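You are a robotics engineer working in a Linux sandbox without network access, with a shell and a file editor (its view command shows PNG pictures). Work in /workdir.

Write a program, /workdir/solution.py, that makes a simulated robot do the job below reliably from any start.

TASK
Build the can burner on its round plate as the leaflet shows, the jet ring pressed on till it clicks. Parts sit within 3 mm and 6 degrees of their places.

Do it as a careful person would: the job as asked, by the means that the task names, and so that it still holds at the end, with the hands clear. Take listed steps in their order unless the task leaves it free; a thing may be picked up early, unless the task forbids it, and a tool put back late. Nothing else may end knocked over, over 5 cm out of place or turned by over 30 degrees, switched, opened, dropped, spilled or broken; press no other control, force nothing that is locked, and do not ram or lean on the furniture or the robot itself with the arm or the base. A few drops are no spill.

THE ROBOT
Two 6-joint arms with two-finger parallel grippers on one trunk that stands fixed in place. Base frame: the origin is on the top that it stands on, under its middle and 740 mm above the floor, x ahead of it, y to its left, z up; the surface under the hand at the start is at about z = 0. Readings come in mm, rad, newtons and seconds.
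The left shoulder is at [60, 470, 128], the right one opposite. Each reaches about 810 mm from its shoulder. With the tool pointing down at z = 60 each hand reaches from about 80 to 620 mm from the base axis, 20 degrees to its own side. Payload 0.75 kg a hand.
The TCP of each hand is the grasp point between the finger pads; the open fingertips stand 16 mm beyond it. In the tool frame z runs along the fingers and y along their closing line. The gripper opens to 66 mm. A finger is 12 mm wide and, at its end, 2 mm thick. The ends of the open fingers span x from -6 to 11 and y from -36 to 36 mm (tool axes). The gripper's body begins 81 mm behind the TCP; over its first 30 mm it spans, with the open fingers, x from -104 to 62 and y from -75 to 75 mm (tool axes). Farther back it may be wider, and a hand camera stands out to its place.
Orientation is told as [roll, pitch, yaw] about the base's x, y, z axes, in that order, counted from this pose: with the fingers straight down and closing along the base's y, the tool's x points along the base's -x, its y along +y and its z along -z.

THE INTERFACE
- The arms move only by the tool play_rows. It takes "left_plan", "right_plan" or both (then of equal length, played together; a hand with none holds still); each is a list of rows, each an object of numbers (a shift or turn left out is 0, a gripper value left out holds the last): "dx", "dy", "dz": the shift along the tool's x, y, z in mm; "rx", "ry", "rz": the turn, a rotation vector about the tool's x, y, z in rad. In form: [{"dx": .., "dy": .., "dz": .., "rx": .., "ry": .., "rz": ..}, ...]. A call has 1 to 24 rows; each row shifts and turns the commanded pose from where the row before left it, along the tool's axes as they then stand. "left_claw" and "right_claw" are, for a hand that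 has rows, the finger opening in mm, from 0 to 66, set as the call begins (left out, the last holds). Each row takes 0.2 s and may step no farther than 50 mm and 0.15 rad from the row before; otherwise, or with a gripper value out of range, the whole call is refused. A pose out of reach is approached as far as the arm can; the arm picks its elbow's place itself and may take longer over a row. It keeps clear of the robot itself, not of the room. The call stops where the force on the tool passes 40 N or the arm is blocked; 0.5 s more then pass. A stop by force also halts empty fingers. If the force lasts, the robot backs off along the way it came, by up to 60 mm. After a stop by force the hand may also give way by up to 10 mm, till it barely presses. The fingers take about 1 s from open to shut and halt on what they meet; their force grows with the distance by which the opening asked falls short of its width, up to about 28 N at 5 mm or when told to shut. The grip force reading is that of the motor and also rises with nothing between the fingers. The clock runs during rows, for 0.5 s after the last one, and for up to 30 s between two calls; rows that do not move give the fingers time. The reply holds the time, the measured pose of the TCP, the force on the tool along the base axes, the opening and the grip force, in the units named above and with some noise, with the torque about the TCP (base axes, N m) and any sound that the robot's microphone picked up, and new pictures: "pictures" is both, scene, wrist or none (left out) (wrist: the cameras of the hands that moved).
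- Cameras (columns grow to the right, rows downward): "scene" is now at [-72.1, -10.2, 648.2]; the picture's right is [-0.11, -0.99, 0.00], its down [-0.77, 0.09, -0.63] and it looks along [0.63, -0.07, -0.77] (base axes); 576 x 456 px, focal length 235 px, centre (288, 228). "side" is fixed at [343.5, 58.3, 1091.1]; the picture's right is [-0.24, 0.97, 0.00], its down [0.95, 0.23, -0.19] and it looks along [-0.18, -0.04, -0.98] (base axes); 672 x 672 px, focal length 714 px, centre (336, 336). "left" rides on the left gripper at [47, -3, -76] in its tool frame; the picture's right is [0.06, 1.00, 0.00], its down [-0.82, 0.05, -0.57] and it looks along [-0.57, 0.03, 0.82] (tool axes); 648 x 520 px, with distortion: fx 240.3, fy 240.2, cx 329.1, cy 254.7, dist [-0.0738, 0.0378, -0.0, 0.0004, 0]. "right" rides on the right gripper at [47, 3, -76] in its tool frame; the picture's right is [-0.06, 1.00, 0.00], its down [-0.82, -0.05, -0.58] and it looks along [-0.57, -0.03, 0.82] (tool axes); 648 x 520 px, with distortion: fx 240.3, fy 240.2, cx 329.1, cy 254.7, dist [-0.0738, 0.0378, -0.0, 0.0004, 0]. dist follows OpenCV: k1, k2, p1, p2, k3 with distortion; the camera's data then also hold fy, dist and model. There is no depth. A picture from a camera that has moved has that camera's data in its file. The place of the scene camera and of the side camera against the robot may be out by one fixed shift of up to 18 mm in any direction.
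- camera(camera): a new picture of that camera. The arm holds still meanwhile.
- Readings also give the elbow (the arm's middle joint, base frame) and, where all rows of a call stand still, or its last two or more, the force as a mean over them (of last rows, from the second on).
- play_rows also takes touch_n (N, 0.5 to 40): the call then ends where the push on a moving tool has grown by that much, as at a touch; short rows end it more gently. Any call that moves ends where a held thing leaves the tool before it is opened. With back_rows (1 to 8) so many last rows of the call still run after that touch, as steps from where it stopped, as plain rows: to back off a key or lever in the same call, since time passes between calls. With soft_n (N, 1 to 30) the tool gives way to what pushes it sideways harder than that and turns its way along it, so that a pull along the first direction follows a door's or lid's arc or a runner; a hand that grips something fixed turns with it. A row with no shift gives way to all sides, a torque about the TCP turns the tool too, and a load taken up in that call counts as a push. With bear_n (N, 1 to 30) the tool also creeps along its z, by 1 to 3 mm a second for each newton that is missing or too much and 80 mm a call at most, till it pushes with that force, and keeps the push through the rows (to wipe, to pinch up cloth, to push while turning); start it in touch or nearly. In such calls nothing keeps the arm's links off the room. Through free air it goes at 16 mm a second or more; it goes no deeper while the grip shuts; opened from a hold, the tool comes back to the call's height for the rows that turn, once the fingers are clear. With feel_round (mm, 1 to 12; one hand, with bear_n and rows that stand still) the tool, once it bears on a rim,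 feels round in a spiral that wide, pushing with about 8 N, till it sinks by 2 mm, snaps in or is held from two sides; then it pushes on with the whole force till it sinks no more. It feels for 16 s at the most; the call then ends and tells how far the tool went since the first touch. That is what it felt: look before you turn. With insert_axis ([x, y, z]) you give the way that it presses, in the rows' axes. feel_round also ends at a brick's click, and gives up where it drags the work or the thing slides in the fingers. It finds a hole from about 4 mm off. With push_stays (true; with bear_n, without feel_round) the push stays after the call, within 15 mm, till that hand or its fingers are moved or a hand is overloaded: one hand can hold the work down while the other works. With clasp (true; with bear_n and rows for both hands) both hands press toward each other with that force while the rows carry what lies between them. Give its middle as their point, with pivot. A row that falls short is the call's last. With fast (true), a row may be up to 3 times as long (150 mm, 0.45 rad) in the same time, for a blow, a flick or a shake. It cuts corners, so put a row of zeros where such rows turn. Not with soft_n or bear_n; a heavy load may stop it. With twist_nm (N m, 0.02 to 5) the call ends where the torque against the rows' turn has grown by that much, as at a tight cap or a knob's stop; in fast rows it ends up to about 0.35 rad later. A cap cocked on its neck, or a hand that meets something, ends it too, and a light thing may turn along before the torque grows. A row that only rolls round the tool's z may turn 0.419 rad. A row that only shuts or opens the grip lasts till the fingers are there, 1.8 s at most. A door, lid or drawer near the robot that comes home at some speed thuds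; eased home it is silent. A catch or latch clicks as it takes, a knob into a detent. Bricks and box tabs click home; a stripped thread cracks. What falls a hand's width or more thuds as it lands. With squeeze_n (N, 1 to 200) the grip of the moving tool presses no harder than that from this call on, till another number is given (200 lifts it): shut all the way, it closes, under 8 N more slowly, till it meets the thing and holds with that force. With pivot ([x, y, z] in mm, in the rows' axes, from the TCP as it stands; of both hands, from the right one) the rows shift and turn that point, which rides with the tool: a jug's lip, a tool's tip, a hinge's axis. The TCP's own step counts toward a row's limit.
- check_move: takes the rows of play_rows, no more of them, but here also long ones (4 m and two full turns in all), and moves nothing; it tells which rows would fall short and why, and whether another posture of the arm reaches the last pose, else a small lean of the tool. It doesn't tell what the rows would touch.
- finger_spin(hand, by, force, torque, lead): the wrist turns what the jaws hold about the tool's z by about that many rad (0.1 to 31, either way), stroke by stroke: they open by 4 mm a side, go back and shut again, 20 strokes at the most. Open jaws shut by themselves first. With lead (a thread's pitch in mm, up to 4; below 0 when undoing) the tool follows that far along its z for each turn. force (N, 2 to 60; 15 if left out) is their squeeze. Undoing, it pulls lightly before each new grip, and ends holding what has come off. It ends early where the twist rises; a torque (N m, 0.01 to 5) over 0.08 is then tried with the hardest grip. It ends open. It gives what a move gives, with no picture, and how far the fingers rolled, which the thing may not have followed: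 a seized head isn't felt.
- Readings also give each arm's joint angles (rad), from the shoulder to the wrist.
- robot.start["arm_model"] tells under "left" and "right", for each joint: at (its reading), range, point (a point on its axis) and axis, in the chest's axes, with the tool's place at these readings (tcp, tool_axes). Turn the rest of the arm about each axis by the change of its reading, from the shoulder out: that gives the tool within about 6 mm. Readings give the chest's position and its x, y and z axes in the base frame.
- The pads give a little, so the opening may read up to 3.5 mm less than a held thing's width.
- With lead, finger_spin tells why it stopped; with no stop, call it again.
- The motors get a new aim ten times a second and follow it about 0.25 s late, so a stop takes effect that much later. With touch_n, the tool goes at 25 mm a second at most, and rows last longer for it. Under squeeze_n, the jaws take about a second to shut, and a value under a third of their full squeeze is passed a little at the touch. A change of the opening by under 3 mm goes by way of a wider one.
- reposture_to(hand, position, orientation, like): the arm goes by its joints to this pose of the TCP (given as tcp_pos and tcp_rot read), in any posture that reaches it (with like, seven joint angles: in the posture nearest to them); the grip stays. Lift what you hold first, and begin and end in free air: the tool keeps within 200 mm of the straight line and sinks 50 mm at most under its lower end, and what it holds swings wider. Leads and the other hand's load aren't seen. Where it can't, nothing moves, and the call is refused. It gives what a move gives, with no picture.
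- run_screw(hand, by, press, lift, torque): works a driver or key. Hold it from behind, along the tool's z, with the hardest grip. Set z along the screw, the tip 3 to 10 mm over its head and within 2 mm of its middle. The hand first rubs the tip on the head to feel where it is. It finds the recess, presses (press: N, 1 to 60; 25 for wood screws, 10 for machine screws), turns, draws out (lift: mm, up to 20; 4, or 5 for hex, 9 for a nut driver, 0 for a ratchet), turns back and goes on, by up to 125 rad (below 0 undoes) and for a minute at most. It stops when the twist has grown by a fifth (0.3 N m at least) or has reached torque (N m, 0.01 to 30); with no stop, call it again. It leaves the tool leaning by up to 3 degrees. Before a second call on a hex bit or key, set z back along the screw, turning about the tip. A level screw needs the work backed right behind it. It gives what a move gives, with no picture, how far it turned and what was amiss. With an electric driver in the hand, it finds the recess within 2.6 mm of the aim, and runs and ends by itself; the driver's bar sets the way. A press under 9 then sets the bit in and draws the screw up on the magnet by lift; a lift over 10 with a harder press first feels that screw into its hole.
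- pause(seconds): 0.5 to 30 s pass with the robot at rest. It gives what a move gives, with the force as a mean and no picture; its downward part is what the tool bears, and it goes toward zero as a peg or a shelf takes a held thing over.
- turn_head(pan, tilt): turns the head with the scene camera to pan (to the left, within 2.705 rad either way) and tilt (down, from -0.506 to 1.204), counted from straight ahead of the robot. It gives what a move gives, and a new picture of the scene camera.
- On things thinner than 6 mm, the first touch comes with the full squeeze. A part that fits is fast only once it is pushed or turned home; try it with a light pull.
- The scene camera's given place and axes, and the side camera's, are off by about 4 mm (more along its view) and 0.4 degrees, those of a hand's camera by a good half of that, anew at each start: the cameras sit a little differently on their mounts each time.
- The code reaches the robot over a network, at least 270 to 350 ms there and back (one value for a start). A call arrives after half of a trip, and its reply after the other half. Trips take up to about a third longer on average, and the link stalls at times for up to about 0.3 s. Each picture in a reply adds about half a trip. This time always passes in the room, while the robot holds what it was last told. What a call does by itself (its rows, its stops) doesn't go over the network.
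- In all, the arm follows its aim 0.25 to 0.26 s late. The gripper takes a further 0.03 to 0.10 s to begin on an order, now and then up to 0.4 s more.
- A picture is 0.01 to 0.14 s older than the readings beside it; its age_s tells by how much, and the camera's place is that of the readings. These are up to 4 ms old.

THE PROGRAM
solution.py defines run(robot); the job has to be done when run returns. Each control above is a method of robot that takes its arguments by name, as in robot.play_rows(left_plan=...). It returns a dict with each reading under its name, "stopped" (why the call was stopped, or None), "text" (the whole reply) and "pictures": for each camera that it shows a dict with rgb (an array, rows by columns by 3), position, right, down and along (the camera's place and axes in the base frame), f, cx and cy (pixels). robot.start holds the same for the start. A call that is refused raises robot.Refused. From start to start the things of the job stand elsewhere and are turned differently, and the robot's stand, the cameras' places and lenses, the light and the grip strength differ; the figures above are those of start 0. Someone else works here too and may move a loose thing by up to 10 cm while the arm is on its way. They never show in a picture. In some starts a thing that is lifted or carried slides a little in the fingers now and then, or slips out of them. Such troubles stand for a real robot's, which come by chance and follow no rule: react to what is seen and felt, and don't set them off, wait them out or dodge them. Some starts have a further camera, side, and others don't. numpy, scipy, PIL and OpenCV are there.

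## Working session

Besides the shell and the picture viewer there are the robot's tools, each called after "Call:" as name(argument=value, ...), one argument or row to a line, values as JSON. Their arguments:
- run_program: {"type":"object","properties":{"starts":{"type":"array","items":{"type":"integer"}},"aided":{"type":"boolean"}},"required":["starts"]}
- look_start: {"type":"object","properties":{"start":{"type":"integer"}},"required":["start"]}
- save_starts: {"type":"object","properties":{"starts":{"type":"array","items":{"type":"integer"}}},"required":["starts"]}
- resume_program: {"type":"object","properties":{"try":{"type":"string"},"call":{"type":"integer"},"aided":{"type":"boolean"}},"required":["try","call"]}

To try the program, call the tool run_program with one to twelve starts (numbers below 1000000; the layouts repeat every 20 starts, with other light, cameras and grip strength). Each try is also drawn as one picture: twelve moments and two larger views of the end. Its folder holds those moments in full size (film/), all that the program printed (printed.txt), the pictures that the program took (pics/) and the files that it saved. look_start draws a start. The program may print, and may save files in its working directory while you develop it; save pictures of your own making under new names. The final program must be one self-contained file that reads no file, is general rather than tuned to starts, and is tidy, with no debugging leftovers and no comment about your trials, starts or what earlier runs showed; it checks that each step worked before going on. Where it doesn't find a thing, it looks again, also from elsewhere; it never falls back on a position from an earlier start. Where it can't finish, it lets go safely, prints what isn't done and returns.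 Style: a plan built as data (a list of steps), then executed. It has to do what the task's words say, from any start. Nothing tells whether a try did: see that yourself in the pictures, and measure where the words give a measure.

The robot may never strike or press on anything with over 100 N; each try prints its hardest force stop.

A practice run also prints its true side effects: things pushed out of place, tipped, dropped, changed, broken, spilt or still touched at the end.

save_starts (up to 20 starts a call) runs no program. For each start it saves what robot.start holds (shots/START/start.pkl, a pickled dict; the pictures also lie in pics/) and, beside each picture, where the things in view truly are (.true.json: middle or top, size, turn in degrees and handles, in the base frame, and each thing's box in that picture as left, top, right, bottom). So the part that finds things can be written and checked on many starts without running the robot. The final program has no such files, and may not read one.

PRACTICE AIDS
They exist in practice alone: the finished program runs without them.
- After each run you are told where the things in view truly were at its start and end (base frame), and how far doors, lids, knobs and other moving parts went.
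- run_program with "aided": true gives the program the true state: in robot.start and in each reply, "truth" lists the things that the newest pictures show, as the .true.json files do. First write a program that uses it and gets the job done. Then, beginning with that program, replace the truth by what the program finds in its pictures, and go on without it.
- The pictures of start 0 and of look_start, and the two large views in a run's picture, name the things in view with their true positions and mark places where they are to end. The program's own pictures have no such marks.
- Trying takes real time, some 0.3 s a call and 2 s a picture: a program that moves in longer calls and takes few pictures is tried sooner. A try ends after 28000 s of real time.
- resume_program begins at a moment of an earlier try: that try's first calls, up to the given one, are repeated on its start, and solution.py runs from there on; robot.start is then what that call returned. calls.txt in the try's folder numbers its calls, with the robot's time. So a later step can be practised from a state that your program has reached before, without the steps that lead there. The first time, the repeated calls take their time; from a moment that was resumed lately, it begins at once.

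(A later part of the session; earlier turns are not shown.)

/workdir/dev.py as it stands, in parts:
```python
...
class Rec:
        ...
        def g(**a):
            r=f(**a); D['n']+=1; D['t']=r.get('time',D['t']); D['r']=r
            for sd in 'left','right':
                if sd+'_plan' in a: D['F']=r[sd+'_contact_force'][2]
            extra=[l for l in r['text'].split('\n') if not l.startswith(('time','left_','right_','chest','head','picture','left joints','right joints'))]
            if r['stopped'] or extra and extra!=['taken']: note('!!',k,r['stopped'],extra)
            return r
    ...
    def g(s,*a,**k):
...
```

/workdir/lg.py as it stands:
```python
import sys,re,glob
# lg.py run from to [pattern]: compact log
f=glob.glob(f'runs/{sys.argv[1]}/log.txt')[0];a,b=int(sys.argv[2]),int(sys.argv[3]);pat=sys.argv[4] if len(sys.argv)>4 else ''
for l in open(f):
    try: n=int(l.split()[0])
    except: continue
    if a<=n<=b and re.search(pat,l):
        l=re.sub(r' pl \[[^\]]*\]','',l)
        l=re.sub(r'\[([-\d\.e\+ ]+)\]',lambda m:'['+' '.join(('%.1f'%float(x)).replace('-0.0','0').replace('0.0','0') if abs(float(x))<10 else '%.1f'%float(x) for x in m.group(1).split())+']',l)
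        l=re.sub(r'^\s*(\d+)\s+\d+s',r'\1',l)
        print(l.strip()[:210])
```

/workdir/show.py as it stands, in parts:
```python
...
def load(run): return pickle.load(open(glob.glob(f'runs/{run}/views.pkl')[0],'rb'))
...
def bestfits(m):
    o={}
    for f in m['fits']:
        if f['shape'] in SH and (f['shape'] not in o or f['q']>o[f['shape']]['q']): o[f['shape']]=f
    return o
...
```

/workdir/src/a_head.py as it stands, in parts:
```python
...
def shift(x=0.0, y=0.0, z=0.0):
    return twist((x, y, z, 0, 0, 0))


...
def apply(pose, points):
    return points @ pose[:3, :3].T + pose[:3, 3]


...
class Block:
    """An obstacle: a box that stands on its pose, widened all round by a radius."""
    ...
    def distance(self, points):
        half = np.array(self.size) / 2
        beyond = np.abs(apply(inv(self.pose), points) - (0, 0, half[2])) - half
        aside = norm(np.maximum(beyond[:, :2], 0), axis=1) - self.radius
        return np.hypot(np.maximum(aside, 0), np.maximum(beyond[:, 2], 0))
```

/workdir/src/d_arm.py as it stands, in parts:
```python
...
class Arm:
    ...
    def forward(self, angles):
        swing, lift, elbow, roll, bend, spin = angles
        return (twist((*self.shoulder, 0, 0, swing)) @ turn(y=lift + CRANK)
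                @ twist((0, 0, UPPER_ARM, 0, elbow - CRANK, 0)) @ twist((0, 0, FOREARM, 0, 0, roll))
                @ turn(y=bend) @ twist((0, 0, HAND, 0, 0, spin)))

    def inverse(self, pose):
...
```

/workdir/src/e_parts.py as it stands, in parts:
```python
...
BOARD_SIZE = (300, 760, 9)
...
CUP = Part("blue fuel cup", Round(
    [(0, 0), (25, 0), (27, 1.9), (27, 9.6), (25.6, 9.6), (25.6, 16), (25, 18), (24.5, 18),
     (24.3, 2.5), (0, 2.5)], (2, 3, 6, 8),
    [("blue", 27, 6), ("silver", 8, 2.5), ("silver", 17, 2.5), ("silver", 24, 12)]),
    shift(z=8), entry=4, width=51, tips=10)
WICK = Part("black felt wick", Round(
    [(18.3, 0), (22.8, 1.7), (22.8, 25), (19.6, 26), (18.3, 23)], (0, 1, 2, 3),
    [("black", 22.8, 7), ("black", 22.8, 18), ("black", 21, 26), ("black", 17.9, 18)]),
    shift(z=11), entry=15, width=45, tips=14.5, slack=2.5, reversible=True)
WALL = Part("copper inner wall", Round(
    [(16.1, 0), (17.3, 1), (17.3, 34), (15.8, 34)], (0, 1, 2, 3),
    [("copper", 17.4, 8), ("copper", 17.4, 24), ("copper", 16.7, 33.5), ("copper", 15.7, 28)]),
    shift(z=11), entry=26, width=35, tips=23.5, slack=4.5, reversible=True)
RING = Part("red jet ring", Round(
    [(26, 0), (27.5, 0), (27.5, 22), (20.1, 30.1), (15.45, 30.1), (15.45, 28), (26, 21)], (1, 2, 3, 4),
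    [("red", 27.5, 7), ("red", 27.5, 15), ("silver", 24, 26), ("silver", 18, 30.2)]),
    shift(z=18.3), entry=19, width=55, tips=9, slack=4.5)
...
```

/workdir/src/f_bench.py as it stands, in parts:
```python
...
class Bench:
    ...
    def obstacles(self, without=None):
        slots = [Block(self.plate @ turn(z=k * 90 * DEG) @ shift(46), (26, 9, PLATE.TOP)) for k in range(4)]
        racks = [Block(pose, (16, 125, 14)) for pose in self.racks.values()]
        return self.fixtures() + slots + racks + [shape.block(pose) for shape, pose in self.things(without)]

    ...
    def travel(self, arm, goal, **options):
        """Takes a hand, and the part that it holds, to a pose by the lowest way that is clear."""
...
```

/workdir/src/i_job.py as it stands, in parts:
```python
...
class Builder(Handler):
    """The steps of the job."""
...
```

```bash
cd /workdir && python3 lg.py 018_start35 84 132 'ring|!!|TROU' | grep -v stock | cut -c1-170
```

```text
85 detect ring 0.56 [81.0 -103.0 4.0] t12 0.56 [81.0 -103.0 4.0] t12
85 grip ring ('right', 'tip [0 2.5 11.5] lean 30')
87 examine ring [76.8 -104.7 19.8] axis [-11.4 0.2] ring 0.59/204
88 examine ring [76.7 -104.7 20.0] axis [-11.4 0.2] ring 0.62/199
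89 examine ring [76.8 -104.6 20.2] axis [-11.4 0.2] ring 0.61/197
90 examine ring [76.6 -104.7 20.1] axis [-11.3 0.2] ring 0.64/193
91 examine ring [76.8 -104.5 20.2] axis [-11.4 0.2] ring 0.63/192
92 examine ring [76.9 -104.5 20.1] axis [-11.4 0.2] ring 0.61/189
93 examine ring [77.1 -104.8 20.0] axis [-11.4 0.3] ring 0.62/187
94 held ring w 53.6 d [0.1 0.6 1.0 0.1 0.1 0] rel [-132.1 -86.9 -21.7] [-11.1 0.4] F 2.7 ring 0.62/154
95 held ring w 53.6 d [0.2 0.2 0 0.2 -0.2 0] rel [-132.3 -91.8 3.2] [-11.1 0.8] F -8.3 ring 0.65/153
96 held ring w 53.6 d [0.1 -0.1 0.1 0.8 -0.2 0] rel [-1.5 0.8 41.7] [-0.6 -0.5] F 2.9 plate 0.50/257 ring 0.74/153
97 held ring w 53.6 d [0.1 1.5 0.3 6.0 -0.5 0] rel [0.2 2.8 39.0] [-4.9 -4.3] F 6.4 plate 0.49/256 ring 0.72/158
98 held ring w 53.6 d [0 2.5 0.6 9.6 -0.1 -0.1] rel [2.5 0.3 27.0] [-6.7 -6.5] F 3.2 plate 0.47/273 ring 0.71/171
99 held ring w 53.6 d [-0.1 1.0 0.3 4.1 0.2 0] rel [4.6 3.1 24.1] [-3.1 -3.7] F 7.4 plate 0.54/271 ring 0.69/177
100 held ring w 53.6 d [-0.1 1.4 0.4 5.5 0.3 0] rel [-2.4 -1.8 28.9] [-3.3 -3.1] F -0.8 plate 0.59/268 ring 0.70/183
101 held ring w 53.6 d [-0.1 0.6 0.1 1.9 0.1 0] rel [2.1 -1.3 26.1] [-1.4 -1.1] F 1.5 plate 0.58/294 ring 0.67/186
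102 held ring w 53.6 d [0 0.5 0.1 1.5 0.1 0] rel [2.7 0.6 24.7] [-1.4 -1.6] F 6.9 plate 0.58/296 ring 0.65/191
103 held ring w 53.6 d [0 0.2 0.1 0.8 0.1 0] rel [-1.2 -1.6 27.8] [-0.3 0.2] F -1.1 plate 0.60/306 ring 0.67/186
104 held ring w 53.6 d [0 0.2 0 0.6 0 0] rel [1.2 -0.2 26.2] [-0.3 -0.4] F 3.3 plate 0.60/310 ring 0.65/190
105 held ring w 53.6 d [0 0.1 0 0.1 -0.1 0] rel [3.0 1.7 24.6] [-0.5 -0.8] F 9.1 plate 0.59/308 ring 0.66/190
106 held ring w 53.6 d [-0.1 0.6 0.1 1.8 0.2 0] rel [0.5 -3.1 29.2] [-0.7 -0.6] F -6.2 plate 0.59/299 ring 0.68/187
107 held ring w 53.6 d [0 0.1 0 0.3 0 0] rel [1.4 0.9 25.8] [-0.2 -0.1] F 1.5 plate 0.59/326 ring 0.66/189
108 held ring w 53.6 d [0 -0.1 0.1 -0.2 0.1 0] rel [2.4 1.8 24.8] [0 -0.3] F 11.5 plate 0.60/319 ring 0.68/189
109 held ring w 53.6 d [0.1 0.7 0.2 2.1 -0.1 0] rel [0.5 -4.0 27.4] [-1.0 -0.2] F -5.4 plate 0.58/291 ring 0.70/186
110 held ring w 53.6 d [0 0.2 0.1 0.8 0.1 0] rel [0.6 -1.0 26.2] [-0.4 0.1] F 2.7 plate 0.58/317 ring 0.68/181
111 held ring w 53.6 d [0 0.1 0 0.3 0 0] rel [1.8 0.3 25.0] [-0.3 -0.6] F 9.6 plate 0.59/324 ring 0.72/183
112 held ring w 53.6 d [0.1 0 0.5 -0.1 -0.2 0] rel [2.1 1.8 24.6] [-0.4 -0.7] F 20.3 plate 0.59/329 ring 0.72/182
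113 held ring w 53.6 d [0.1 -0.4 1.7 -1.4 -0.2 0] rel [2.8 2.5 24.6] [0.3 0.1] F 23.0 plate 0.59/323 ring 0.69/184
114 held ring w 53.6 d [0 0.3 0.4 1.6 0.1 0] rel [1.4 -1.8 26.8] [-0.5 -0.1] F -5.3 plate 0.59/309 ring 0.69/177
115 held ring w 53.6 d [-0.1 0.2 -0.1 0.3 0.2 0] rel [1.2 -0.2 25.1] [-0.2 0] F 5.8 plate 0.57/320 ring 0.70/179
116 held ring w 53.6 d [0.1 -0.1 0 -0.3 -0.1 0] rel [1.6 0.9 24.6] [0 0] F 12.1 plate 0.58/327 ring 0.71/180
117 held ring w 53.6 d [0.1 -0.8 1.1 -3.6 -0.3 0] rel [2.8 3.5 24.1] [1.9 1.7] F 20.5 plate 0.58/318 ring 0.70/186
118 held ring w 53.6 d [-0.1 0 0.4 -0.1 0.2 0] rel [1.6 2.1 24.1] [0.2 -0.9] F 16.8 plate 0.59/314 ring 0.69/186
119 held ring w 53.6 d [-0.1 0.3 0.1 1.3 0.2 0] rel [1.5 -1.6 31.3] [-0.6 -0.3] F -1.1 plate 0.59/307 ring 0.68/183
120 held ring w 53.6 d [0 0.1 0.1 0.5 0 0] rel [1.2 -0.4 25.6] [-0.3 0] F 3.1 plate 0.59/312 ring 0.68/183
121 held ring w 53.6 d [0 0 0 0 0 0] rel [1.9 0.8 24.7] [-0.3 -0.3] F 11.4 plate 0.59/316 ring 0.71/183
122 held ring w 53.6 d [0.1 -0.1 0.4 -0.3 -0.2 0] rel [2.0 2.1 24.5] [-0.2 -0.3] F 19.8 plate 0.60/312 ring 0.70/183
123 held ring w 53.6 d [0 0 0.7 0 0 0] rel [2.0 2.0 24.4] [-0.1 -0.8] F 21.4 plate 0.61/310 ring 0.72/181
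124 held ring w 53.6 d [0 0.2 0.2 1.0 0 0] rel [0.8 -2.1 32.0] [-0.2 0] F -3.7 plate 0.60/300 ring 0.69/178
125 held ring w 53.6 d [0 0.2 0.1 1.0 0.1 0] rel [0.5 -1.2 25.7] [-0.5 -0.4] F 5.6 plate 0.61/306 ring 0.69/174
126 TROUBLE in insert the red jet ring does not go in
128 held ring w 53.6 d [-0.1 0.2 -0.1 0.5 0.1 0] rel [-71.9 -112.9 8.1] [0.2 0] F -2.6 ring 0.66/175
129 held ring w 53.6 d [0 0 0 0 0.1 0] rel [-73.0 -113.4 3.1] [0.3 0.4] F 2.7 ring 0.64/176
130 held ring w 53.6 d [0 0 0 -0.1 0 0] rel [-73.6 -110.5 -0.8] [0.1 -0.1] F 4.6 ring 0.64/176
131 held ring w 53.6 d [0 0.1 0 0.1 0 0] rel [-73.8 -111.8 -7.7] [0 -0.2] F 4.6 ring 0.64/176
132 held ring w 53.6 d [0 0 0 -0.1 0 0] rel [-74.0 -111.7 -15.0] [0.1 0.2] F 2.1 ring 0.60/176
```

```bash
cd /workdir && python3 show.py 018_start34 95 99 109 018_start35 84 96 97 98 105; grep -n "cal \|check" runs/018_start35/log.txt runs/018_start34/log.txt | cut -c1-250 | head -12
```

```text
runs/018_start35/log.txt:3: 17   76s cal left [-0.48 -0.35  0.32  2.53  0.36 -0.59] [-1.14  1.72  2.87 -0.09 -0.17 -0.1 ] [210.05 -15.94   9.    -0.    -0.     0.66]
runs/018_start35/log.txt:4: 17   76s cal right [ 0.32 -0.37 -0.11  2.11 -2.02  2.85] [-2.34  2.33  9.47 -0.33  0.06  0.13] [210.05 -15.94   9.    -0.    -0.     0.66]
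runs/018_start35/log.txt:23: 35  126s check cup True [ 1.08  0.51  0.63  0.34 -0.18  0.  ] rate 0.55
runs/018_start35/log.txt:49: 63  215s check wick True [ 0.64 -0.23  0.41 -0.14 -0.15  0.  ] rate 0.56
runs/018_start35/log.txt:69: 82  267s check wall True [ 1.07  0.12  0.01  0.51  0.84 -0.  ] rate 0.50
runs/018_start34/log.txt:3: 16   76s cal left [ 0.11 -0.01  0.12  0.71 -1.43 -0.46] [-1.19  3.34  0.75  0.04 -0.    0.02] [315.24  81.81   9.     0.    -0.    -0.04]
runs/018_start34/log.txt:4: 16   76s cal right [-0.94 -0.13  0.1   2.58 -1.68  1.03] [-1.07  1.08 -0.19 -0.19 -0.06 -0.  ] [315.24  81.81   9.     0.    -0.    -0.04]
runs/018_start34/log.txt:22: 34  132s check cup True [ 1.05  0.32 -0.1   0.29 -0.13 -0.  ] rate 0.57
runs/018_start34/log.txt:41: 53  189s check wick True [ 0.02 -0.69  0.38 -0.12  0.02  0.  ] rate 0.57
runs/018_start34/log.txt:61: 72  243s check wall True [ 0.34  0.15 -0.17  0.42  0.88  0.  ] rate 0.53
runs/018_start34/log.txt:82: 94  308s check ring True [ 0.49  0.55  1.14 -0.06 -0.02  0.  ] rate 0.72
runs/018_start34/log.txt:84:109  351s check ring True [ 0.47  0.62  1.12  0.02  0.06 -0.  ] rate 0.70
```

View /workdir/v/a.png

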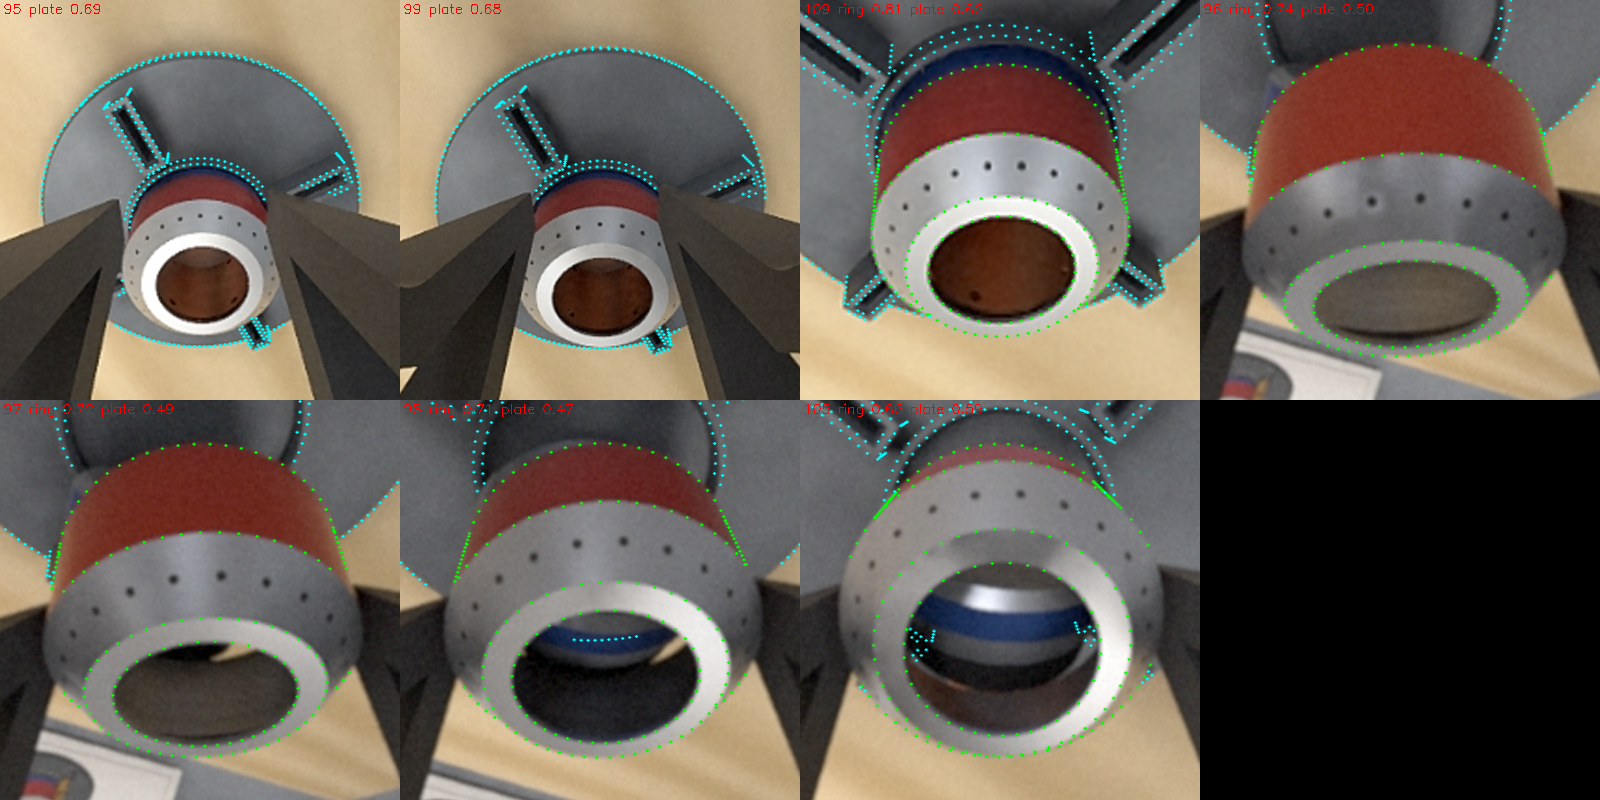

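```bash
cd /workdir && python3 - <<'E'
import pickle,numpy as np
np.set_printoptions(precision=2,suppress=True,linewidth=200)
A=pickle.load(open('runs/018_start35/arm.pkl','rb'))
for a in A:
    if 79<=a['n']<=97: print(a['n'],a['side'],a['q'],a['F'],a['tool'][:3,3].round(),a['tool'][:3,2],a['ctx'])
E
sed -n 80,97p runs/018_start35/calls.txt | tr '\n' ';'; ls runs/018_start35/film; python3 show.py 018_start35 82 85 87 93 95 96 -f
```

```text
79 left [-1.31  0.46  1.5   0.11  0.96 -0.61] [0.3, -0.3, 4.4] [211. -15.  64.] [ 0.17 -0.18 -0.97] ['insert']
80 left [-1.32  0.46  1.5   0.11  0.95 -0.61] [-0.8, 2.3, -2.1] [209. -16.  64.] [ 0.18 -0.19 -0.97] ['insert', 'let_go']
81 left [-1.32  0.43  1.45  0.1   1.04 -0.6 ] [0.3, -1.7, -6.2] [208. -15.  92.] [ 0.17 -0.18 -0.97] ['insert', 'let_go']
82 left [-1.32  0.19  1.79  0.16  0.71 -0.4 ] [3.4, -12.2, -1.4] [198.  15. 113.] [ 0.23 -0.39 -0.89] ['check', 'travel']
83 left [-0.27 -0.32  1.93 -0.04  1.53  0.09] [5.1, -2.9, 0.5] [310. 399. 222.] [ 0.01  0.   -1.  ] ['locate', 'travel']
85 right [ 1.86 -0.35  2.27 -0.45  0.99  0.99] [-1.9, 5.0, 2.6] [  36. -172.  149.] [ 0.22  0.37 -0.9 ] ['locate', 'travel']
87 right [ 1.5  -0.13  2.31  0.12  0.55 -0.78] [1.0, 1.0, 5.5] [  67. -114.   87.] [-0.05  0.45 -0.89] ['pick', 'travel']
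88 right [ 1.48 -0.07  2.31  0.17  0.51 -0.84] [0.4, -1.8, 3.5] [  71. -112.   67.] [-0.06  0.43 -0.9 ] ['pick']
89 right [ 1.48 -0.05  2.32  0.19  0.47 -0.86] [-0.7, 1.3, 4.7] [  71. -110.   61.] [-0.06  0.44 -0.89] ['pick']
90 right [ 1.47 -0.03  2.33  0.21  0.44 -0.89] [-0.2, 1.7, 4.8] [  74. -109.   53.] [-0.06  0.44 -0.9 ] ['pick']
91 right [ 1.47 -0.01  2.33  0.23  0.43 -0.91] [-0.3, 1.6, 5.4] [  73. -108.   46.] [-0.06  0.44 -0.9 ] ['pick']
92 right [ 1.46  0.02  2.34  0.26  0.4  -0.95] [0.6, 1.9, 4.5] [  76. -108.   38.] [-0.06  0.44 -0.9 ] ['pick']
93 right [ 1.46  0.03  2.35  0.27  0.38 -0.96] [0.8, 0.7, 5.0] [  77. -108.   32.] [-0.06  0.44 -0.9 ] ['pick']
94 right [ 1.46  0.03  2.35  0.28  0.38 -0.98] [-0.1, -2.4, 2.7] [  76. -108.   31.] [-0.06  0.43 -0.9 ] ['pick']
95 right [ 1.46 -0.04  2.32  0.22  0.49 -0.91] [-0.3, 1.5, -8.3] [  76. -113.   56.] [-0.07  0.42 -0.9 ] ['pick']
96 right [ 1.36  0.22  1.84 -0.46  0.71  0.79] [-1.7, -6.8, 2.9] [205. -18.  95.] [ 0.34  0.36 -0.87] ['insert', 'travel']
97 right [ 1.36  0.23  1.84 -0.46  0.71  0.79] [-2.2, -5.3, 6.4] [206. -17.  92.] [ 0.34  0.36 -0.87] ['insert']
80 261.0 s play_rows;81 263.4 s play_rows;82 266.8 s play_rows;83 273.1 s play_rows;84 278.9 s play_rows;85 281.5 s play_rows;86 293.2 s play_rows;87 298.0 s play_rows;88 300.8 s play_rows;89 302.8 s play_rows;90 304.8 s play_rows;91 306.9 s play_rows;92 308.9 s play_rows;93 310.9 s play_rows;94 313.7 s play_rows;95 316.4 s play_rows;96 322.2 s play_rows;97 324.1 s play_rows;00_0s.png
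01_29s.png
02_54s.png
03_78s.png
04_105s.png
05_133s.png
06_167s.png
07_210s.png
08_267s.png
09_333s.png
10_417s.png
11_498s.png
```

View /workdir/v/a.png

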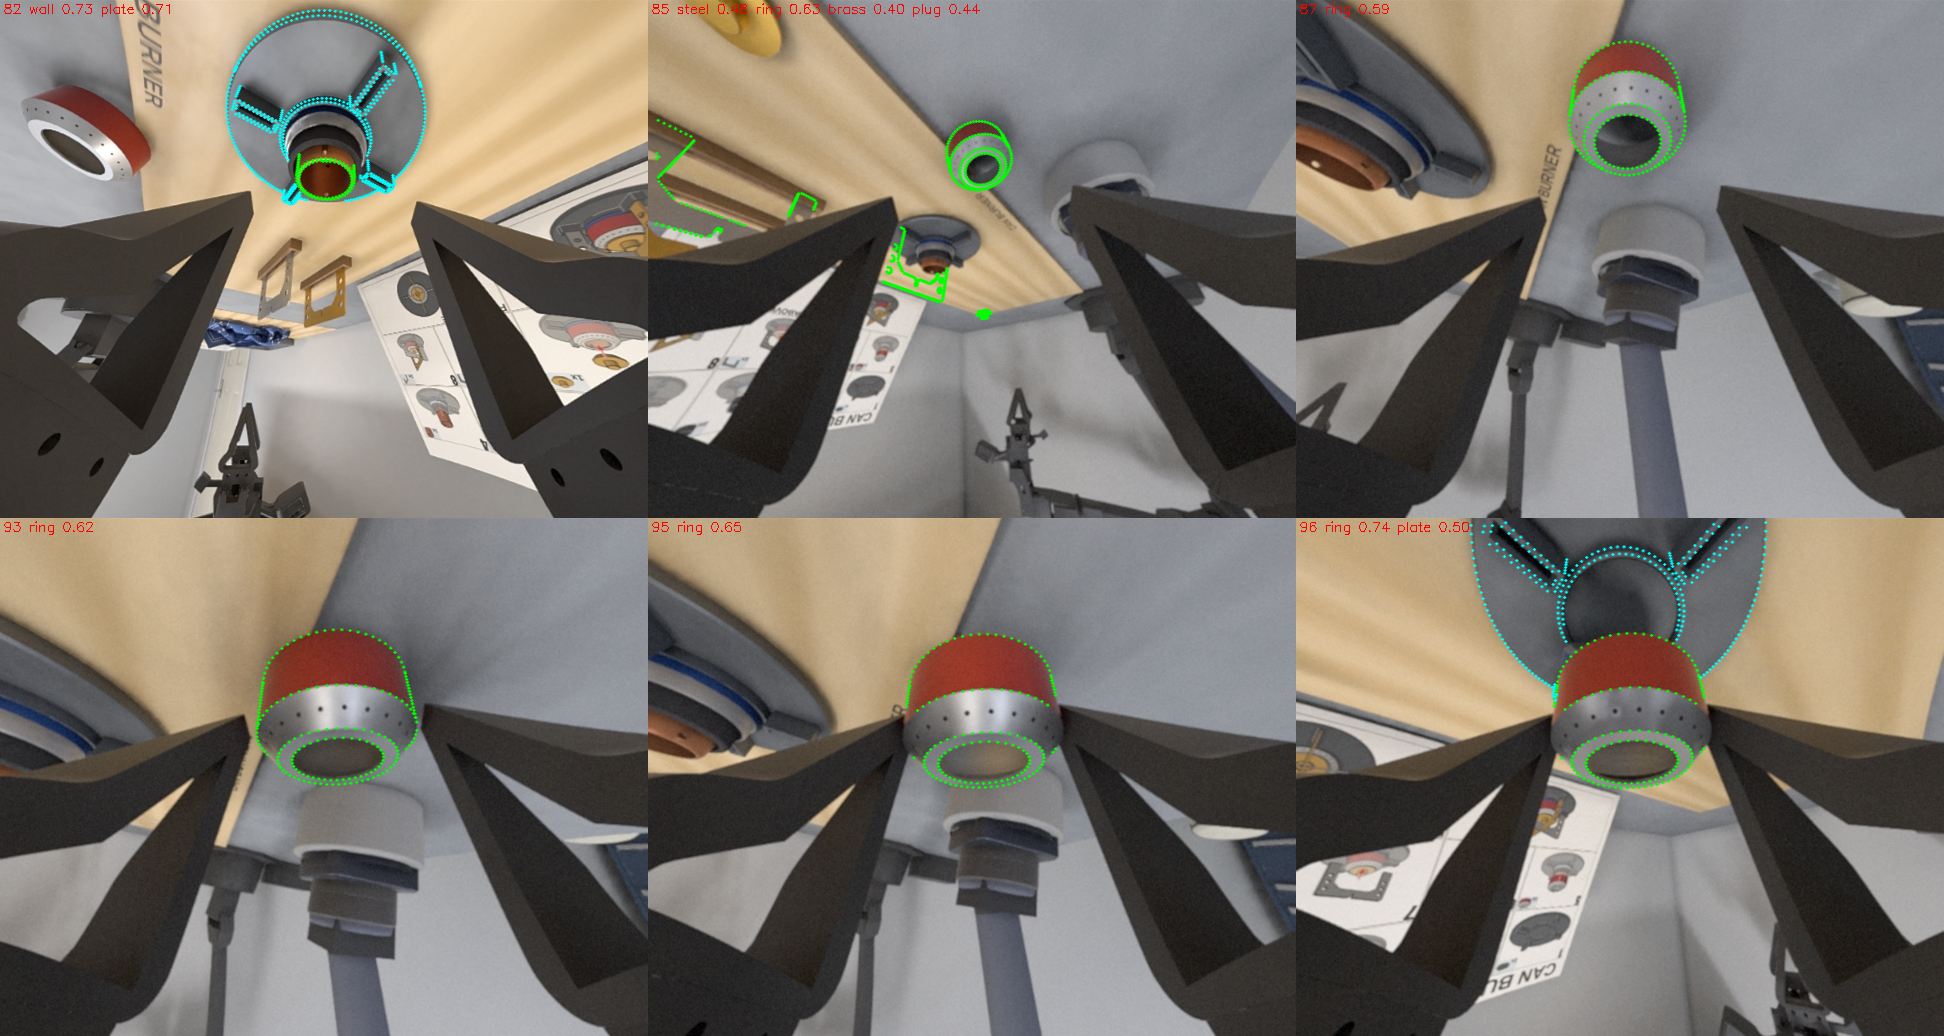

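```bash
cd /workdir && cat > t4.py <<'E'
from show import *
import types
V=load('018_start35');A=pickle.load(open('runs/018_start35/arm.pkl','rb'))
st=pickle.load(open('shots/15/start.pkl','rb'))
b=Builder(types.SimpleNamespace(start=st));arm=b.arms[1]
arm.offsets=np.array([ 0.32,-0.37,-0.11,2.11,-2.02,2.85])/57.3
b.plate=shift(210.05,-15.94,9);b.board=Block(shift(245,-16),BOARD_SIZE)
b.arms[0].motors=b.arms[0].inverse(b.arms[0].home)
a=[a for a in A if a['n']==95][0];g=[a for a in A if a['n']==96][0]
arm.motors=a['q'];arm.aim=a['aim']+arm.offsets;arm.load=RING;arm.opening=53.6
m=[m for m in V if m['n']==95][0];arm.held=inv(arm.tool)@bestfits(m)['ring']['pose']
b.built={p:p.seat for p in (CUP,WICK,WALL)}
def follow(path,**k):
    for q in path:
        P=apply(arm.forward(q)@arm.held,RING.shape.hull)
        print(q,P.mean(0).round(),P[:,2].min().round(),[round(bl.distance(P).min()) for bl in b.obstacles(RING)[-3:]])
arm.follow=follow
b.travel(arm,arm.forward(g['aim']+arm.offsets))
E
python3 t4.py; grep -n stock runs/018_start35/log.txt | tail -2 | cut -c1-300
```

```text
[ 1.47 -0.05  2.31  0.24  0.45 -0.84] [  75. -104.   54.] 30.0 [104, 108, 114]
[ 1.47 -0.05  2.31  0.24  0.45 -0.84] [  75. -104.   54.] 30.0 [104, 108, 114]
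[ 1.46 -0.03  2.28  0.2   0.47 -0.74] [ 82. -98.  55.] 32.0 [96, 100, 105]
[ 1.46 -0.02  2.25  0.16  0.48 -0.63] [ 88. -92.  57.] 34.0 [87, 91, 97]
[ 1.45 -0.    2.22  0.12  0.5  -0.53] [ 95. -86.  58.] 35.0 [79, 83, 88]
[ 1.44  0.02  2.19  0.07  0.51 -0.42] [103. -80.  60.] 37.0 [70, 74, 80]
[ 1.44  0.03  2.16  0.03  0.53 -0.31] [110. -74.  61.] 39.0 [61, 65, 70]
[ 1.43  0.05  2.13 -0.01  0.54 -0.21] [118. -68.  63.] 41.0 [52, 55, 61]
[ 1.42  0.07  2.1  -0.05  0.56 -0.1 ] [126. -63.  65.] 43.0 [43, 45, 51]
[ 1.42  0.08  2.07 -0.1   0.57  0.  ] [135. -57.  67.] 45.0 [34, 36, 41]
[ 1.41  0.1   2.04 -0.14  0.59  0.11] [144. -52.  69.] 47.0 [26, 26, 31]
[ 1.41  0.12  2.01 -0.18  0.6   0.22] [153. -46.  71.] 49.0 [20, 17, 21]
[ 1.4   0.13  1.98 -0.22  0.62  0.32] [162. -41.  74.] 52.0 [19, 9, 10]
[ 1.39  0.15  1.95 -0.26  0.63  0.43] [171. -35.  76.] 55.0 [21, 10, 3]
[ 1.39  0.17  1.92 -0.31  0.65  0.53] [181. -30.  79.] 58.0 [23, 12, 5]
[ 1.38  0.18  1.89 -0.35  0.66  0.64] [191. -25.  82.] 62.0 [27, 16, 8]
[ 1.37  0.2   1.86 -0.39  0.67  0.75] [201. -20.  85.] 66.0 [31, 20, 12]
[ 1.37  0.22  1.83 -0.43  0.69  0.85] [211. -15.  88.] 70.0 [35, 24, 17]
[ 1.37  0.22  1.83 -0.43  0.69  0.85] [211. -15.  88.] 70.0 [35, 24, 17]
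[ 1.37  0.22  1.83 -0.43  0.69  0.85] [211. -15.  88.] 70.0 [35, 24, 17]
70: 85  282s stock brass [ 336. -218.] 0.16 steel [ 259. -216.] 0.47 plug [ 128. -258.] 0.14 ring [  80. -103.] 0.56
118:136  410s stock brass [ 336. -218.] 0.08 steel [ 259. -216.] 0.14 plug [ 128. -258.] 0.25 ring [ 137. -128.] 0.57
```

```bash
cd /workdir && python3 - <<'E'
import pickle,numpy as np
np.set_printoptions(precision=2,suppress=True,linewidth=200)
A=pickle.load(open('runs/018_start35/arm.pkl','rb'))
for a in A:
    if 145<=a['n']: print(a['n'],a['side'],a['q'],a['aim']-a['q'],a['trim'],a['F'],a['tool'][:3,3].round(),a['ctx'])
E
python3 lg.py 018_start35 146 156 | cut -c1-240 | grep -v stock; grep "^14[7-9]" runs/018_start35/log.txt | grep -o "pl \[[^]]*\]"; python3 lg.py 018_start27 50 75 | cut -c1-160 | grep -v stock
```

```text
145 right [ 1.39 -0.    2.21 -0.18  0.75  0.39] [ 0.   -0.01 -0.01 -0.    0.01  0.01] [ 0. -0.  0.  0.  0.  0.] [0.4, -0.9, -7.8] [ 137. -132.   60.] ['pick']
146 right [ 1.29  0.33  1.61 -0.18  1.02  0.51] [ 0.    0.01 -0.02 -0.    0.01  0.01] [ 0. -0.  0.  0.  0.  0.] [-3.7, -11.6, 0.9] [210. -18.  93.] ['insert', 'travel']
147 right [ 1.29  0.34  1.61 -0.18  1.01  0.52] [ 0.    0.01 -0.   -0.01  0.    0.01] [0. 0. 0. 0. 0. 0.] [-0.7, -0.9, 8.3] [211. -15.  91.] ['insert']
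148 right [ 1.31  0.31  1.68 -0.24  0.9   0.56] [ 0.    0.01  0.   -0.    0.    0.01] [0.   0.01 0.   0.   0.01 0.  ] [2.5, 9.5, 8.4] [212. -14.  89.] ['insert']
149 right [ 1.34  0.27  1.79 -0.4   0.74  0.72] [ 0.01  0.02  0.02 -0.   -0.    0.01] [0.   0.02 0.   0.   0.02 0.  ] [1.3, 7.3, 14.5] [214. -11.  87.] ['insert']
150 right [ 1.39  0.22  1.93 -0.72  0.6   1.04] [-0.   -0.    0.01 -0.01 -0.01  0.02] [0.   0.02 0.   0.   0.02 0.  ] [0.9, 9.4, 9.3] [208. -17.  87.] ['insert']
151 right [ 1.42  0.21  2.   -1.05  0.53  1.37] [-0.    0.01  0.01  0.01 -0.01  0.01] [0.01 0.03 0.   0.   0.04 0.  ] [-1.2, 2.5, 14.8] [209. -15.  85.] ['insert']
152 right [ 1.46  0.24  2.09 -1.61  0.57  1.94] [-0.01  0.    0.02  0.03 -0.04 -0.01] [0.01 0.04 0.   0.   0.05 0.  ] [0.2, 2.4, 23.0] [211. -12.  82.] ['insert']
153 right [ 1.5   0.29  2.2  -2.08  0.76  2.43] [-0.01 -0.03  0.01  0.03 -0.05 -0.02] [0.01 0.04 0.   0.   0.05 0.  ] [0.0, 5.1, 13.3] [210. -15.  80.] ['insert']
146 held ring w 53.6 d [0.1 -0.1 -0.1 -0.2 -0.2 0] rel [0.9 -2.9 40.0] [0.2 0.3] F 0.9 plate 0.42/293 ring 0.71/169
147 held ring w 53.6 d [0 -1.0 0.1 -3.7 0 0] rel [0.8 -0.1 38.5] [2.5 2.4] F 8.3 plate 0.44/292 ring 0.75/163
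148 held ring w 53.6 d [-0.1 -2.1 0.5 -7.5 0.2 0] rel [1.3 0.9 37.1] [5.2 4.2] F 8.4 plate 0.47/268 ring 0.74/154
149 held ring w 53.6 d [0.1 -2.7 1.1 -10.7 -0.1 0] rel [3.3 4.1 36.7] [7.0 5.9] F 14.5 plate 0.45/230 ring 0.73/146
150 held ring w 53.6 d [-0.1 -1.3 0.6 -5.7 0.1 0] rel [0.1 0.4 36.9] [3.7 4.5] F 9.3 plate 0.42/229 ring 0.65/143
151 held ring w 53.6 d [0 -1.9 0.9 -8.6 -0.1 0] rel [1.0 2.6 36.7] [5.0 5.9] F 14.8 plate 0.47/188 ring 0.58/139
152 held ring w 53.6 d [0.1 -2.8 2.3 -12.6 -0.6 0] rel [3.0 5.5 36.6] [5.9 8.0] F 23.0 plate 0.32/159 ring 0.63/77
153 detect plate 0.31 [318.0 402.0 3.0] t6 0.25 [185.0 406.0 2.0] t6
153 held ring w 53.6 d [0 -1.6 1.4 -11.9 -0.1 0.1] rel [384.5 -254.8 5.9] [-0.5 3.4] F 13.3 plate 0.44/439 ring 0.48/102
155 !! play_rows None ["right hand out of reach, approached as far as the arm can: row 19 (row 19: the arm would meet the robot's body; short by 4.0 mm and 0.0 rad)"]
156 !! play_rows None ["right hand out of reach, approached as far as the arm can: row 1 (row 1: the arm would meet the robot's body; short by 3.0 mm and 0.0 rad)"]
pl [210.04 -15.47   9.13   0.51]
pl [210.16 -15.69   8.86   0.53]
pl [210.33 -15.74   8.8    0.6 ]
51 sight cup [0.8 -0.5 -0.2 -0.2 -0.1 0] 0.65
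51 check cup True [0.8 -0.5 -0.2 -0.2 -0.1 0] rate 0.59
52 detect wick 0.63 [327.0 317.0 11.0] t1 0.63 [327.0 317.0 11.0] t1
52 grip wick ('left', 'tip [0 1.3 15.8] lean 15')
53 examine wick [326.8 316.8 24.5] axis [-0.5 -0.1] wick 0.77/184
54 examine wick [327.2 316.8 24.7] axis [-0.4 -0.3] wick 0.73/183
55 examine wick [327.2 316.9 24.8] axis [-0.5 -0.3] wick 0.72/183
56 examine wick [327.1 316.8 24.9] axis [-0.4 -0.2] wick 0.73/182
57 examine wick [327.2 316.8 25.0] axis [-0.4 -0.2] wick 0.73/181
58 held wick w 44.2 d [-0.6 0.8 1.1 0.2 -0.2 0] rel [78.3 237.5 -8.5] [-0.4 -0.2] F 5.5 wick 0.69/146
59 held wick w 44.2 d [0 0.1 0 0.2 0 0] rel [74.7 238.5 17.8] [0.9 -0.4] F -7.9 wick 0.75/145
60 held wick w 44.2 d [0 0 0 -0.1 0 0] rel [-0.6 3.8 35.3] [0.8 -1.2] F 0.7 plate 0.63/309 wick 0.68/146
61 held wick w 44.2 d [0 0 0 0 -0.1 0] rel [0.8 1.9 31.2] [0.5 -0.7] F 5.0 plate 0.61/296 wick 0.66/145
62 held wick w 44.2 d [0 0 0 0 0 0] rel [0.4 0.3 24.5] [0.2 -0.3] F 4.2 plate 0.59/290 wick 0.67/145
63 held wick w 44.2 d [0 0 0 0 0 0] rel [1.1 -0.7 18.2] [0.1 -0.2] F 5.3 plate 0.59/285 wick 0.66/145
64 held wick w 44.2 d [0.1 -0.2 0.2 -0.1 -0.1 0] rel [0.5 -0.5 9.2] [0.4 -0.4] F 4.6 plate 0.59/292 wick 0.56/134
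65 held wick w 44.2 d [-0.1 -0.2 0.2 -0.1 0.1 0] rel [0.3 0.2 4.1] [0.6 -0.5] F 5.7 plate 0.60/314 wick 0.48/124
66 held wick w 44.2 d [0 0.1 -0.1 0.1 0 0] rel [0.9 -0.7 3.7] [0.1 0] F 12.3 plate 0.59/305 wick 0.48/126
67 held wick w 44.2 d [0 0 0 0 0 0] rel [1.1 -1.1 3.6] [0 0.1] F 13.7 plate 0.58/303 wick 0.49/127
71 sight wick [0.3 -0.2 0.5 0 -0.2 0] 0.67
71 check wick True [0.3 -0.2 0.5 0 -0.2 0] rate 0.57
72 detect wall 0.58 [129.0 51.0 3.0] t20 0.58 [129.0 51.0 3.0] t20
72 grip wall None
72 grip wall ('right', 'tip [0 -2.5 26.0] lean -30')
75 examine wall [123.1 48.0 21.5] axis [-10.2 9.9] wall 0.75/149
75 grip wall ('left', 'tip [0 2.5 26.0] lean 30')
```

```bash
cd /workdir && python3 lg.py 018_start27 76 92 | cut -c1-160 | grep -v stock;  python3 lg.py 018_start27 140 400 'steel|TROU|!!' | cut -c1-170 | grep -v stock | head -60
```

```text
79 examine wall [123.0 49.0 20.8] axis [-18.8 -1.8] wall 0.59/150
79 grip wall ('right', 'tip [0 -2.5 26.0] lean -30')
83 examine wall [122.4 49.0 21.0] axis [-8.3 6.3] wall 0.79/142
83 TROUBLE in pick the copper inner wall cannot be made out
87 detect wall 0.46 [130.0 50.0 4.0] t19 0.46 [130.0 49.0 4.0] t19
87 grip wall None
87 grip wall ('right', 'tip [0 -2.5 26.0] lean -30')
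90 examine wall [122.7 48.9 21.4] axis [-9.5 7.3] wall 0.79/144
90 grip wall ('left', 'tip [0 2.5 26.0] lean 30')
201 !! play_rows None ['heard: snap']
222 detect steel 0.52 [303.0 -123.0 8.0] t1 0.52 [303.0 -123.0 8.0] t1
222 grip steel ('right', 'tip [0 1.3 63.3] lean 15')
223 examine steel [304.8 -121.2 47.5] axis [2.0 -0.3] steel 0.54/354
224 examine steel [304.8 -121.2 47.5] axis [2.0 -0.3]
225 examine steel [304.8 -121.2 47.5] axis [2.0 -0.3]
226 examine steel [304.8 -121.2 47.5] axis [2.0 -0.3]
227 examine steel [304.8 -121.2 47.5] axis [2.0 -0.3]
228 examine steel [304.8 -121.2 47.5] axis [2.0 -0.3]
229 examine steel [304.8 -121.2 47.5] axis [2.0 -0.3]
230 held steel w 1.6 d [0 0 0 0 0 0] rel [41.2 -198.2 -10.9] [1.9 -0.6] F 6.2
231 TROUBLE in follow the steel pot support slipped out of the fingers
232 !! play_rows stopped in row 1 (right hand): the held thing left the tool; the commanded pose is now the measured one ['stopped in row 1 (right hand): the held thing l
232 TROUBLE in follow the right arm stopped: stopped in row 1 (right hand): the held thing left the tool; the commanded pose is now the measured one
236 detect steel 0.48 [303.0 -121.0 8.0] t2 0.48 [303.0 -121.0 8.0] t2
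236 grip steel ('right', 'tip [0 1.3 63.3] lean 15')
237 examine steel [305.4 -119.7 47.4] axis [3.0 -0.3] steel 0.55/354
238 examine steel [305.4 -119.7 47.4] axis [3.0 -0.3]
239 examine steel [305.4 -119.7 47.4] axis [3.0 -0.3]
240 examine steel [305.4 -119.7 47.4] axis [3.0 -0.3]
241 examine steel [305.4 -119.7 47.4] axis [3.0 -0.3]
242 examine steel [305.4 -119.7 47.4] axis [3.0 -0.3]
243 examine steel [305.4 -119.7 47.4] axis [3.0 -0.3]
244 held steel w 1.6 d [0 0 0 0 0 0] rel [40.2 -197.3 -10.6] [3.3 -0.4] F 3.8
245 held steel w 1.6 d [0 0 0 0 0 0] rel [38.8 -201.2 11.7] [3.9 0.3] F -7.4
250 held steel w 1.6 d [-0.1 -1.7 2.9 -0.5 -0.2 -0.4] rel [-1.7 -2.4 35.6] [0.1 1.3] F 5.3 plate 0.67/394 | plate 0.51/467 steel 0.63/359
252 held steel w 1.6 d [-0.2 0.2 -2.3 -0.2 0.1 0] rel [-1.1 -0.2 27.0] [0.3 0.6] F 1.2 plate 0.69/363 | plate 0.52/465 steel 0.62/359
254 held steel w 1.6 d [-0.1 -0.1 -0.1 0 0.2 -0.1] rel [0.1 -0.9 17.5] [0.4 0.5] F 0.7 plate 0.65/360 | plate 0.51/465 steel 0.59/359
256 held steel w 1.6 d [0 -0.1 0.2 -0.1 0.1 0] rel [-0.6 -1.2 11.8] [0.4 0.3] F -0.1 plate 0.65/355 | plate 0.51/433 steel 0.59/345
258 held steel w 1.6 d [0 0.3 0.3 0 0.1 0.1] rel [-0.2 -2.2 24.8] [0.3 0.5] F -6.6 plate 0.66/380 | plate 0.50/467 steel 0.58/359
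260 held steel w 1.6 d [0 -0.1 -0.4 0 -0.1 0] rel [0.7 -0.2 21.8] [-0.1 -0.1] F 1.0 plate 0.68/352 | plate 0.50/467 steel 0.60/359
262 held steel w 1.6 d [0 -0.1 -0.2 0 0 0] rel [1.2 0.6 17.5] [-0.2 -0.3] F 2.4 plate 0.67/344 | plate 0.50/463 steel 0.59/358
264 held steel w 1.6 d [0 0.2 0.1 0 0 0] rel [-0.2 0.1 31.2] [0.1 -0.1] F -3.2 plate 0.68/369 | plate 0.51/465 steel 0.63/359
266 held steel w 1.6 d [0 -0.1 0.1 0 0.1 0.1] rel [-1.0 -0.5 23.5] [0.2 0] F 1.3 plate 0.67/359 | plate 0.50/466 steel 0.60/359
268 held steel w 1.6 d [0 0 -0.1 0.1 -0.1 0] rel [1.1 0 17.1] [-0.3 -0.3] F 3.2 plate 0.67/344 | plate 0.50/464 steel 0.59/358
270 held steel w 1.6 d [0 -0.1 0 0 0 -0.1] rel [-0.8 -0.2 8.1] [0.2 0] F 2.6 plate 0.66/343 | plate 0.51/431 steel 0.58/339
272 held steel w 1.6 d [0 -0.1 0 -0.1 0 0] rel [-0.7 -0.2 1.4] [0.1 0.1] F 3.2 plate 0.64/350 | plate 0.51/431 steel 0.59/321
274 held steel w 1.6 d [0 -0.6 0.1 -0.5 0.1 -0.1] rel [-0.6 -0.2 0.7] [0.2 0.5] F 6.9 plate 0.65/336 | plate 0.52/430 steel 0.60/321
280 sight steel [-0.1 -0.6 0.2 -0.1 -1.1 0.3] 0.59
280 check steel True [-0.1 -0.6 0.2 -0.1 -1.1 0.3] rate 0.58
294 sight steel [-0.2 -0.5 0.2 -0.1 -0.8 0.3] 0.59
296 sight steel [-0.2 -0.5 0.1 -0.2 -0.8 0.3] 0.59
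298 sight steel [-0.2 -0.5 0.3 -0.1 -0.8 0.2] 0.59
300 sight steel [-0.2 -0.5 0.4 -0.1 -0.8 0.3] 0.60
302 sight steel [-0.2 -0.5 0.4 -0.1 0 0.2] 0.61
304 sight steel [-0.2 -0.4 0.4 -0.1 -0.9 0.2] 0.61
306 sight steel [-0.2 -0.5 0.4 -0.1 -1.0 0.3] 0.60
308 sight steel [-0.1 -0.5 0.2 -0.2 -1.1 0.3] 0.58
310 sight steel [-0.1 -0.5 0.2 -0.2 -1.0 0.2] 0.59
312 sight steel [-0.2 -0.5 0.4 -0.1 -1.0 0.2] 0.61
314 sight steel [-0.2 -0.5 0.2 -0.2 -1.0 0.3] 0.58
316 sight steel [-0.2 -0.5 0.4 -0.2 -1.1 0.2] 0.58
318 sight steel [-0.2 -0.5 0.3 -0.2 -1.0 0.2] 0.62
320 sight steel [-0.3 -0.5 0.3 -0.1 -1.0 0.2] 0.62
322 sight steel [-0.3 -0.3 0.3 -0.1 -1.0 0.1] 0.61
324 sight steel [-0.3 -0.3 0.3 -0.2 -0.8 0.1] 0.59
326 sight steel [-0.3 -0.3 0.3 -0.1 0.2 0.1] 0.58
```

```bash
cd /workdir && python3 show.py 018_start27 72 75 79 83; python3 -c "
import json,glob
for t in json.load(open(glob.glob('shots/7/pics/*scene*.true.json')[0]))['things']:
    if 'wall' in t['name']: print(t)"; python3 lg.py 018_start27 76 160 'examine wall|detect wall' | cut -c1-100
```

```text
{'name': 'copper inner wall', 'centre': [127.0, 54.0, 21.0], 'size': [35.0, 35.0, 34.0], 'yaw': -27.0, 'tilt': 18, 'foot_top_z': [-2.0, 45.0], 'box': [270, 253, 284, 267]}
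79 examine wall [123.0 49.0 20.8] axis [-18.8 -1.8] wall 0.59/150
83 examine wall [122.4 49.0 21.0] axis [-8.3 6.3] wall 0.79/142
87 detect wall 0.46 [130.0 50.0 4.0] t19 0.46 [130.0 49.0 4.0] t19
90 examine wall [122.7 48.9 21.4] axis [-9.5 7.3] wall 0.79/144
94 examine wall [123.1 49.1 21.1] axis [-18.6 -1.7] wall 0.58/148
98 examine wall [123.7 48.0 22.1] axis [-13.2 9.2] wall 0.74/149
102 detect wall 0.58 [129.0 51.0 3.0] t20 0.39 [118.0 51.0 30.0] t173
105 examine wall [122.7 48.8 21.1] axis [-9.1 6.7] wall 0.77/145
109 examine wall [123.1 49.6 21.7] axis [-18.2 -1.8] wall 0.58/148
113 examine wall [123.0 48.3 21.0] axis [-9.4 7.8] wall 0.81/144
117 detect wall 0.59 [129.0 52.0 3.0] t20 0.58 [129.0 52.0 3.0] t20
120 examine wall [123.0 48.4 21.5] axis [-10.3 7.7] wall 0.77/144
124 examine wall [123.0 49.2 21.6] axis [-18.2 -1.6] wall 0.57/149
128 examine wall [122.7 48.2 21.1] axis [-9.3 8.4] wall 0.80/144
132 detect wall 0.57 [129.0 51.0 3.0] t20 0.57 [129.0 51.0 3.0] t20
135 examine wall [123.4 51.7 21.7] axis [-11.2 -3.9] wall 0.77/147
136 examine wall [124.2 53.9 22.4] axis [-13.9 -12.4] wall 0.77/146
137 examine wall [125.1 51.4 20.6] axis [-17.8 -2.0] wall 0.75/154
142 detect wall 0.48 [130.0 49.0 4.0] t19 0.48 [130.0 49.0 4.0] t19
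146 examine wall [124.5 50.6 20.3] axis [-15.5 -0.2] wall 0.58/152
147 examine wall [121.9 51.3 21.2] axis [-5.6 -4.7] wall 0.79/148
148 examine wall [122.7 50.7 19.5] axis [-11.3 -1.6] wall 0.75/150
149 examine wall [120.0 48.7 20.9] axis [0 6.1] wall 0.78/149
150 examine wall [124.1 50.4 22.1] axis [-17.8 -1.7] wall 0.69/162
```

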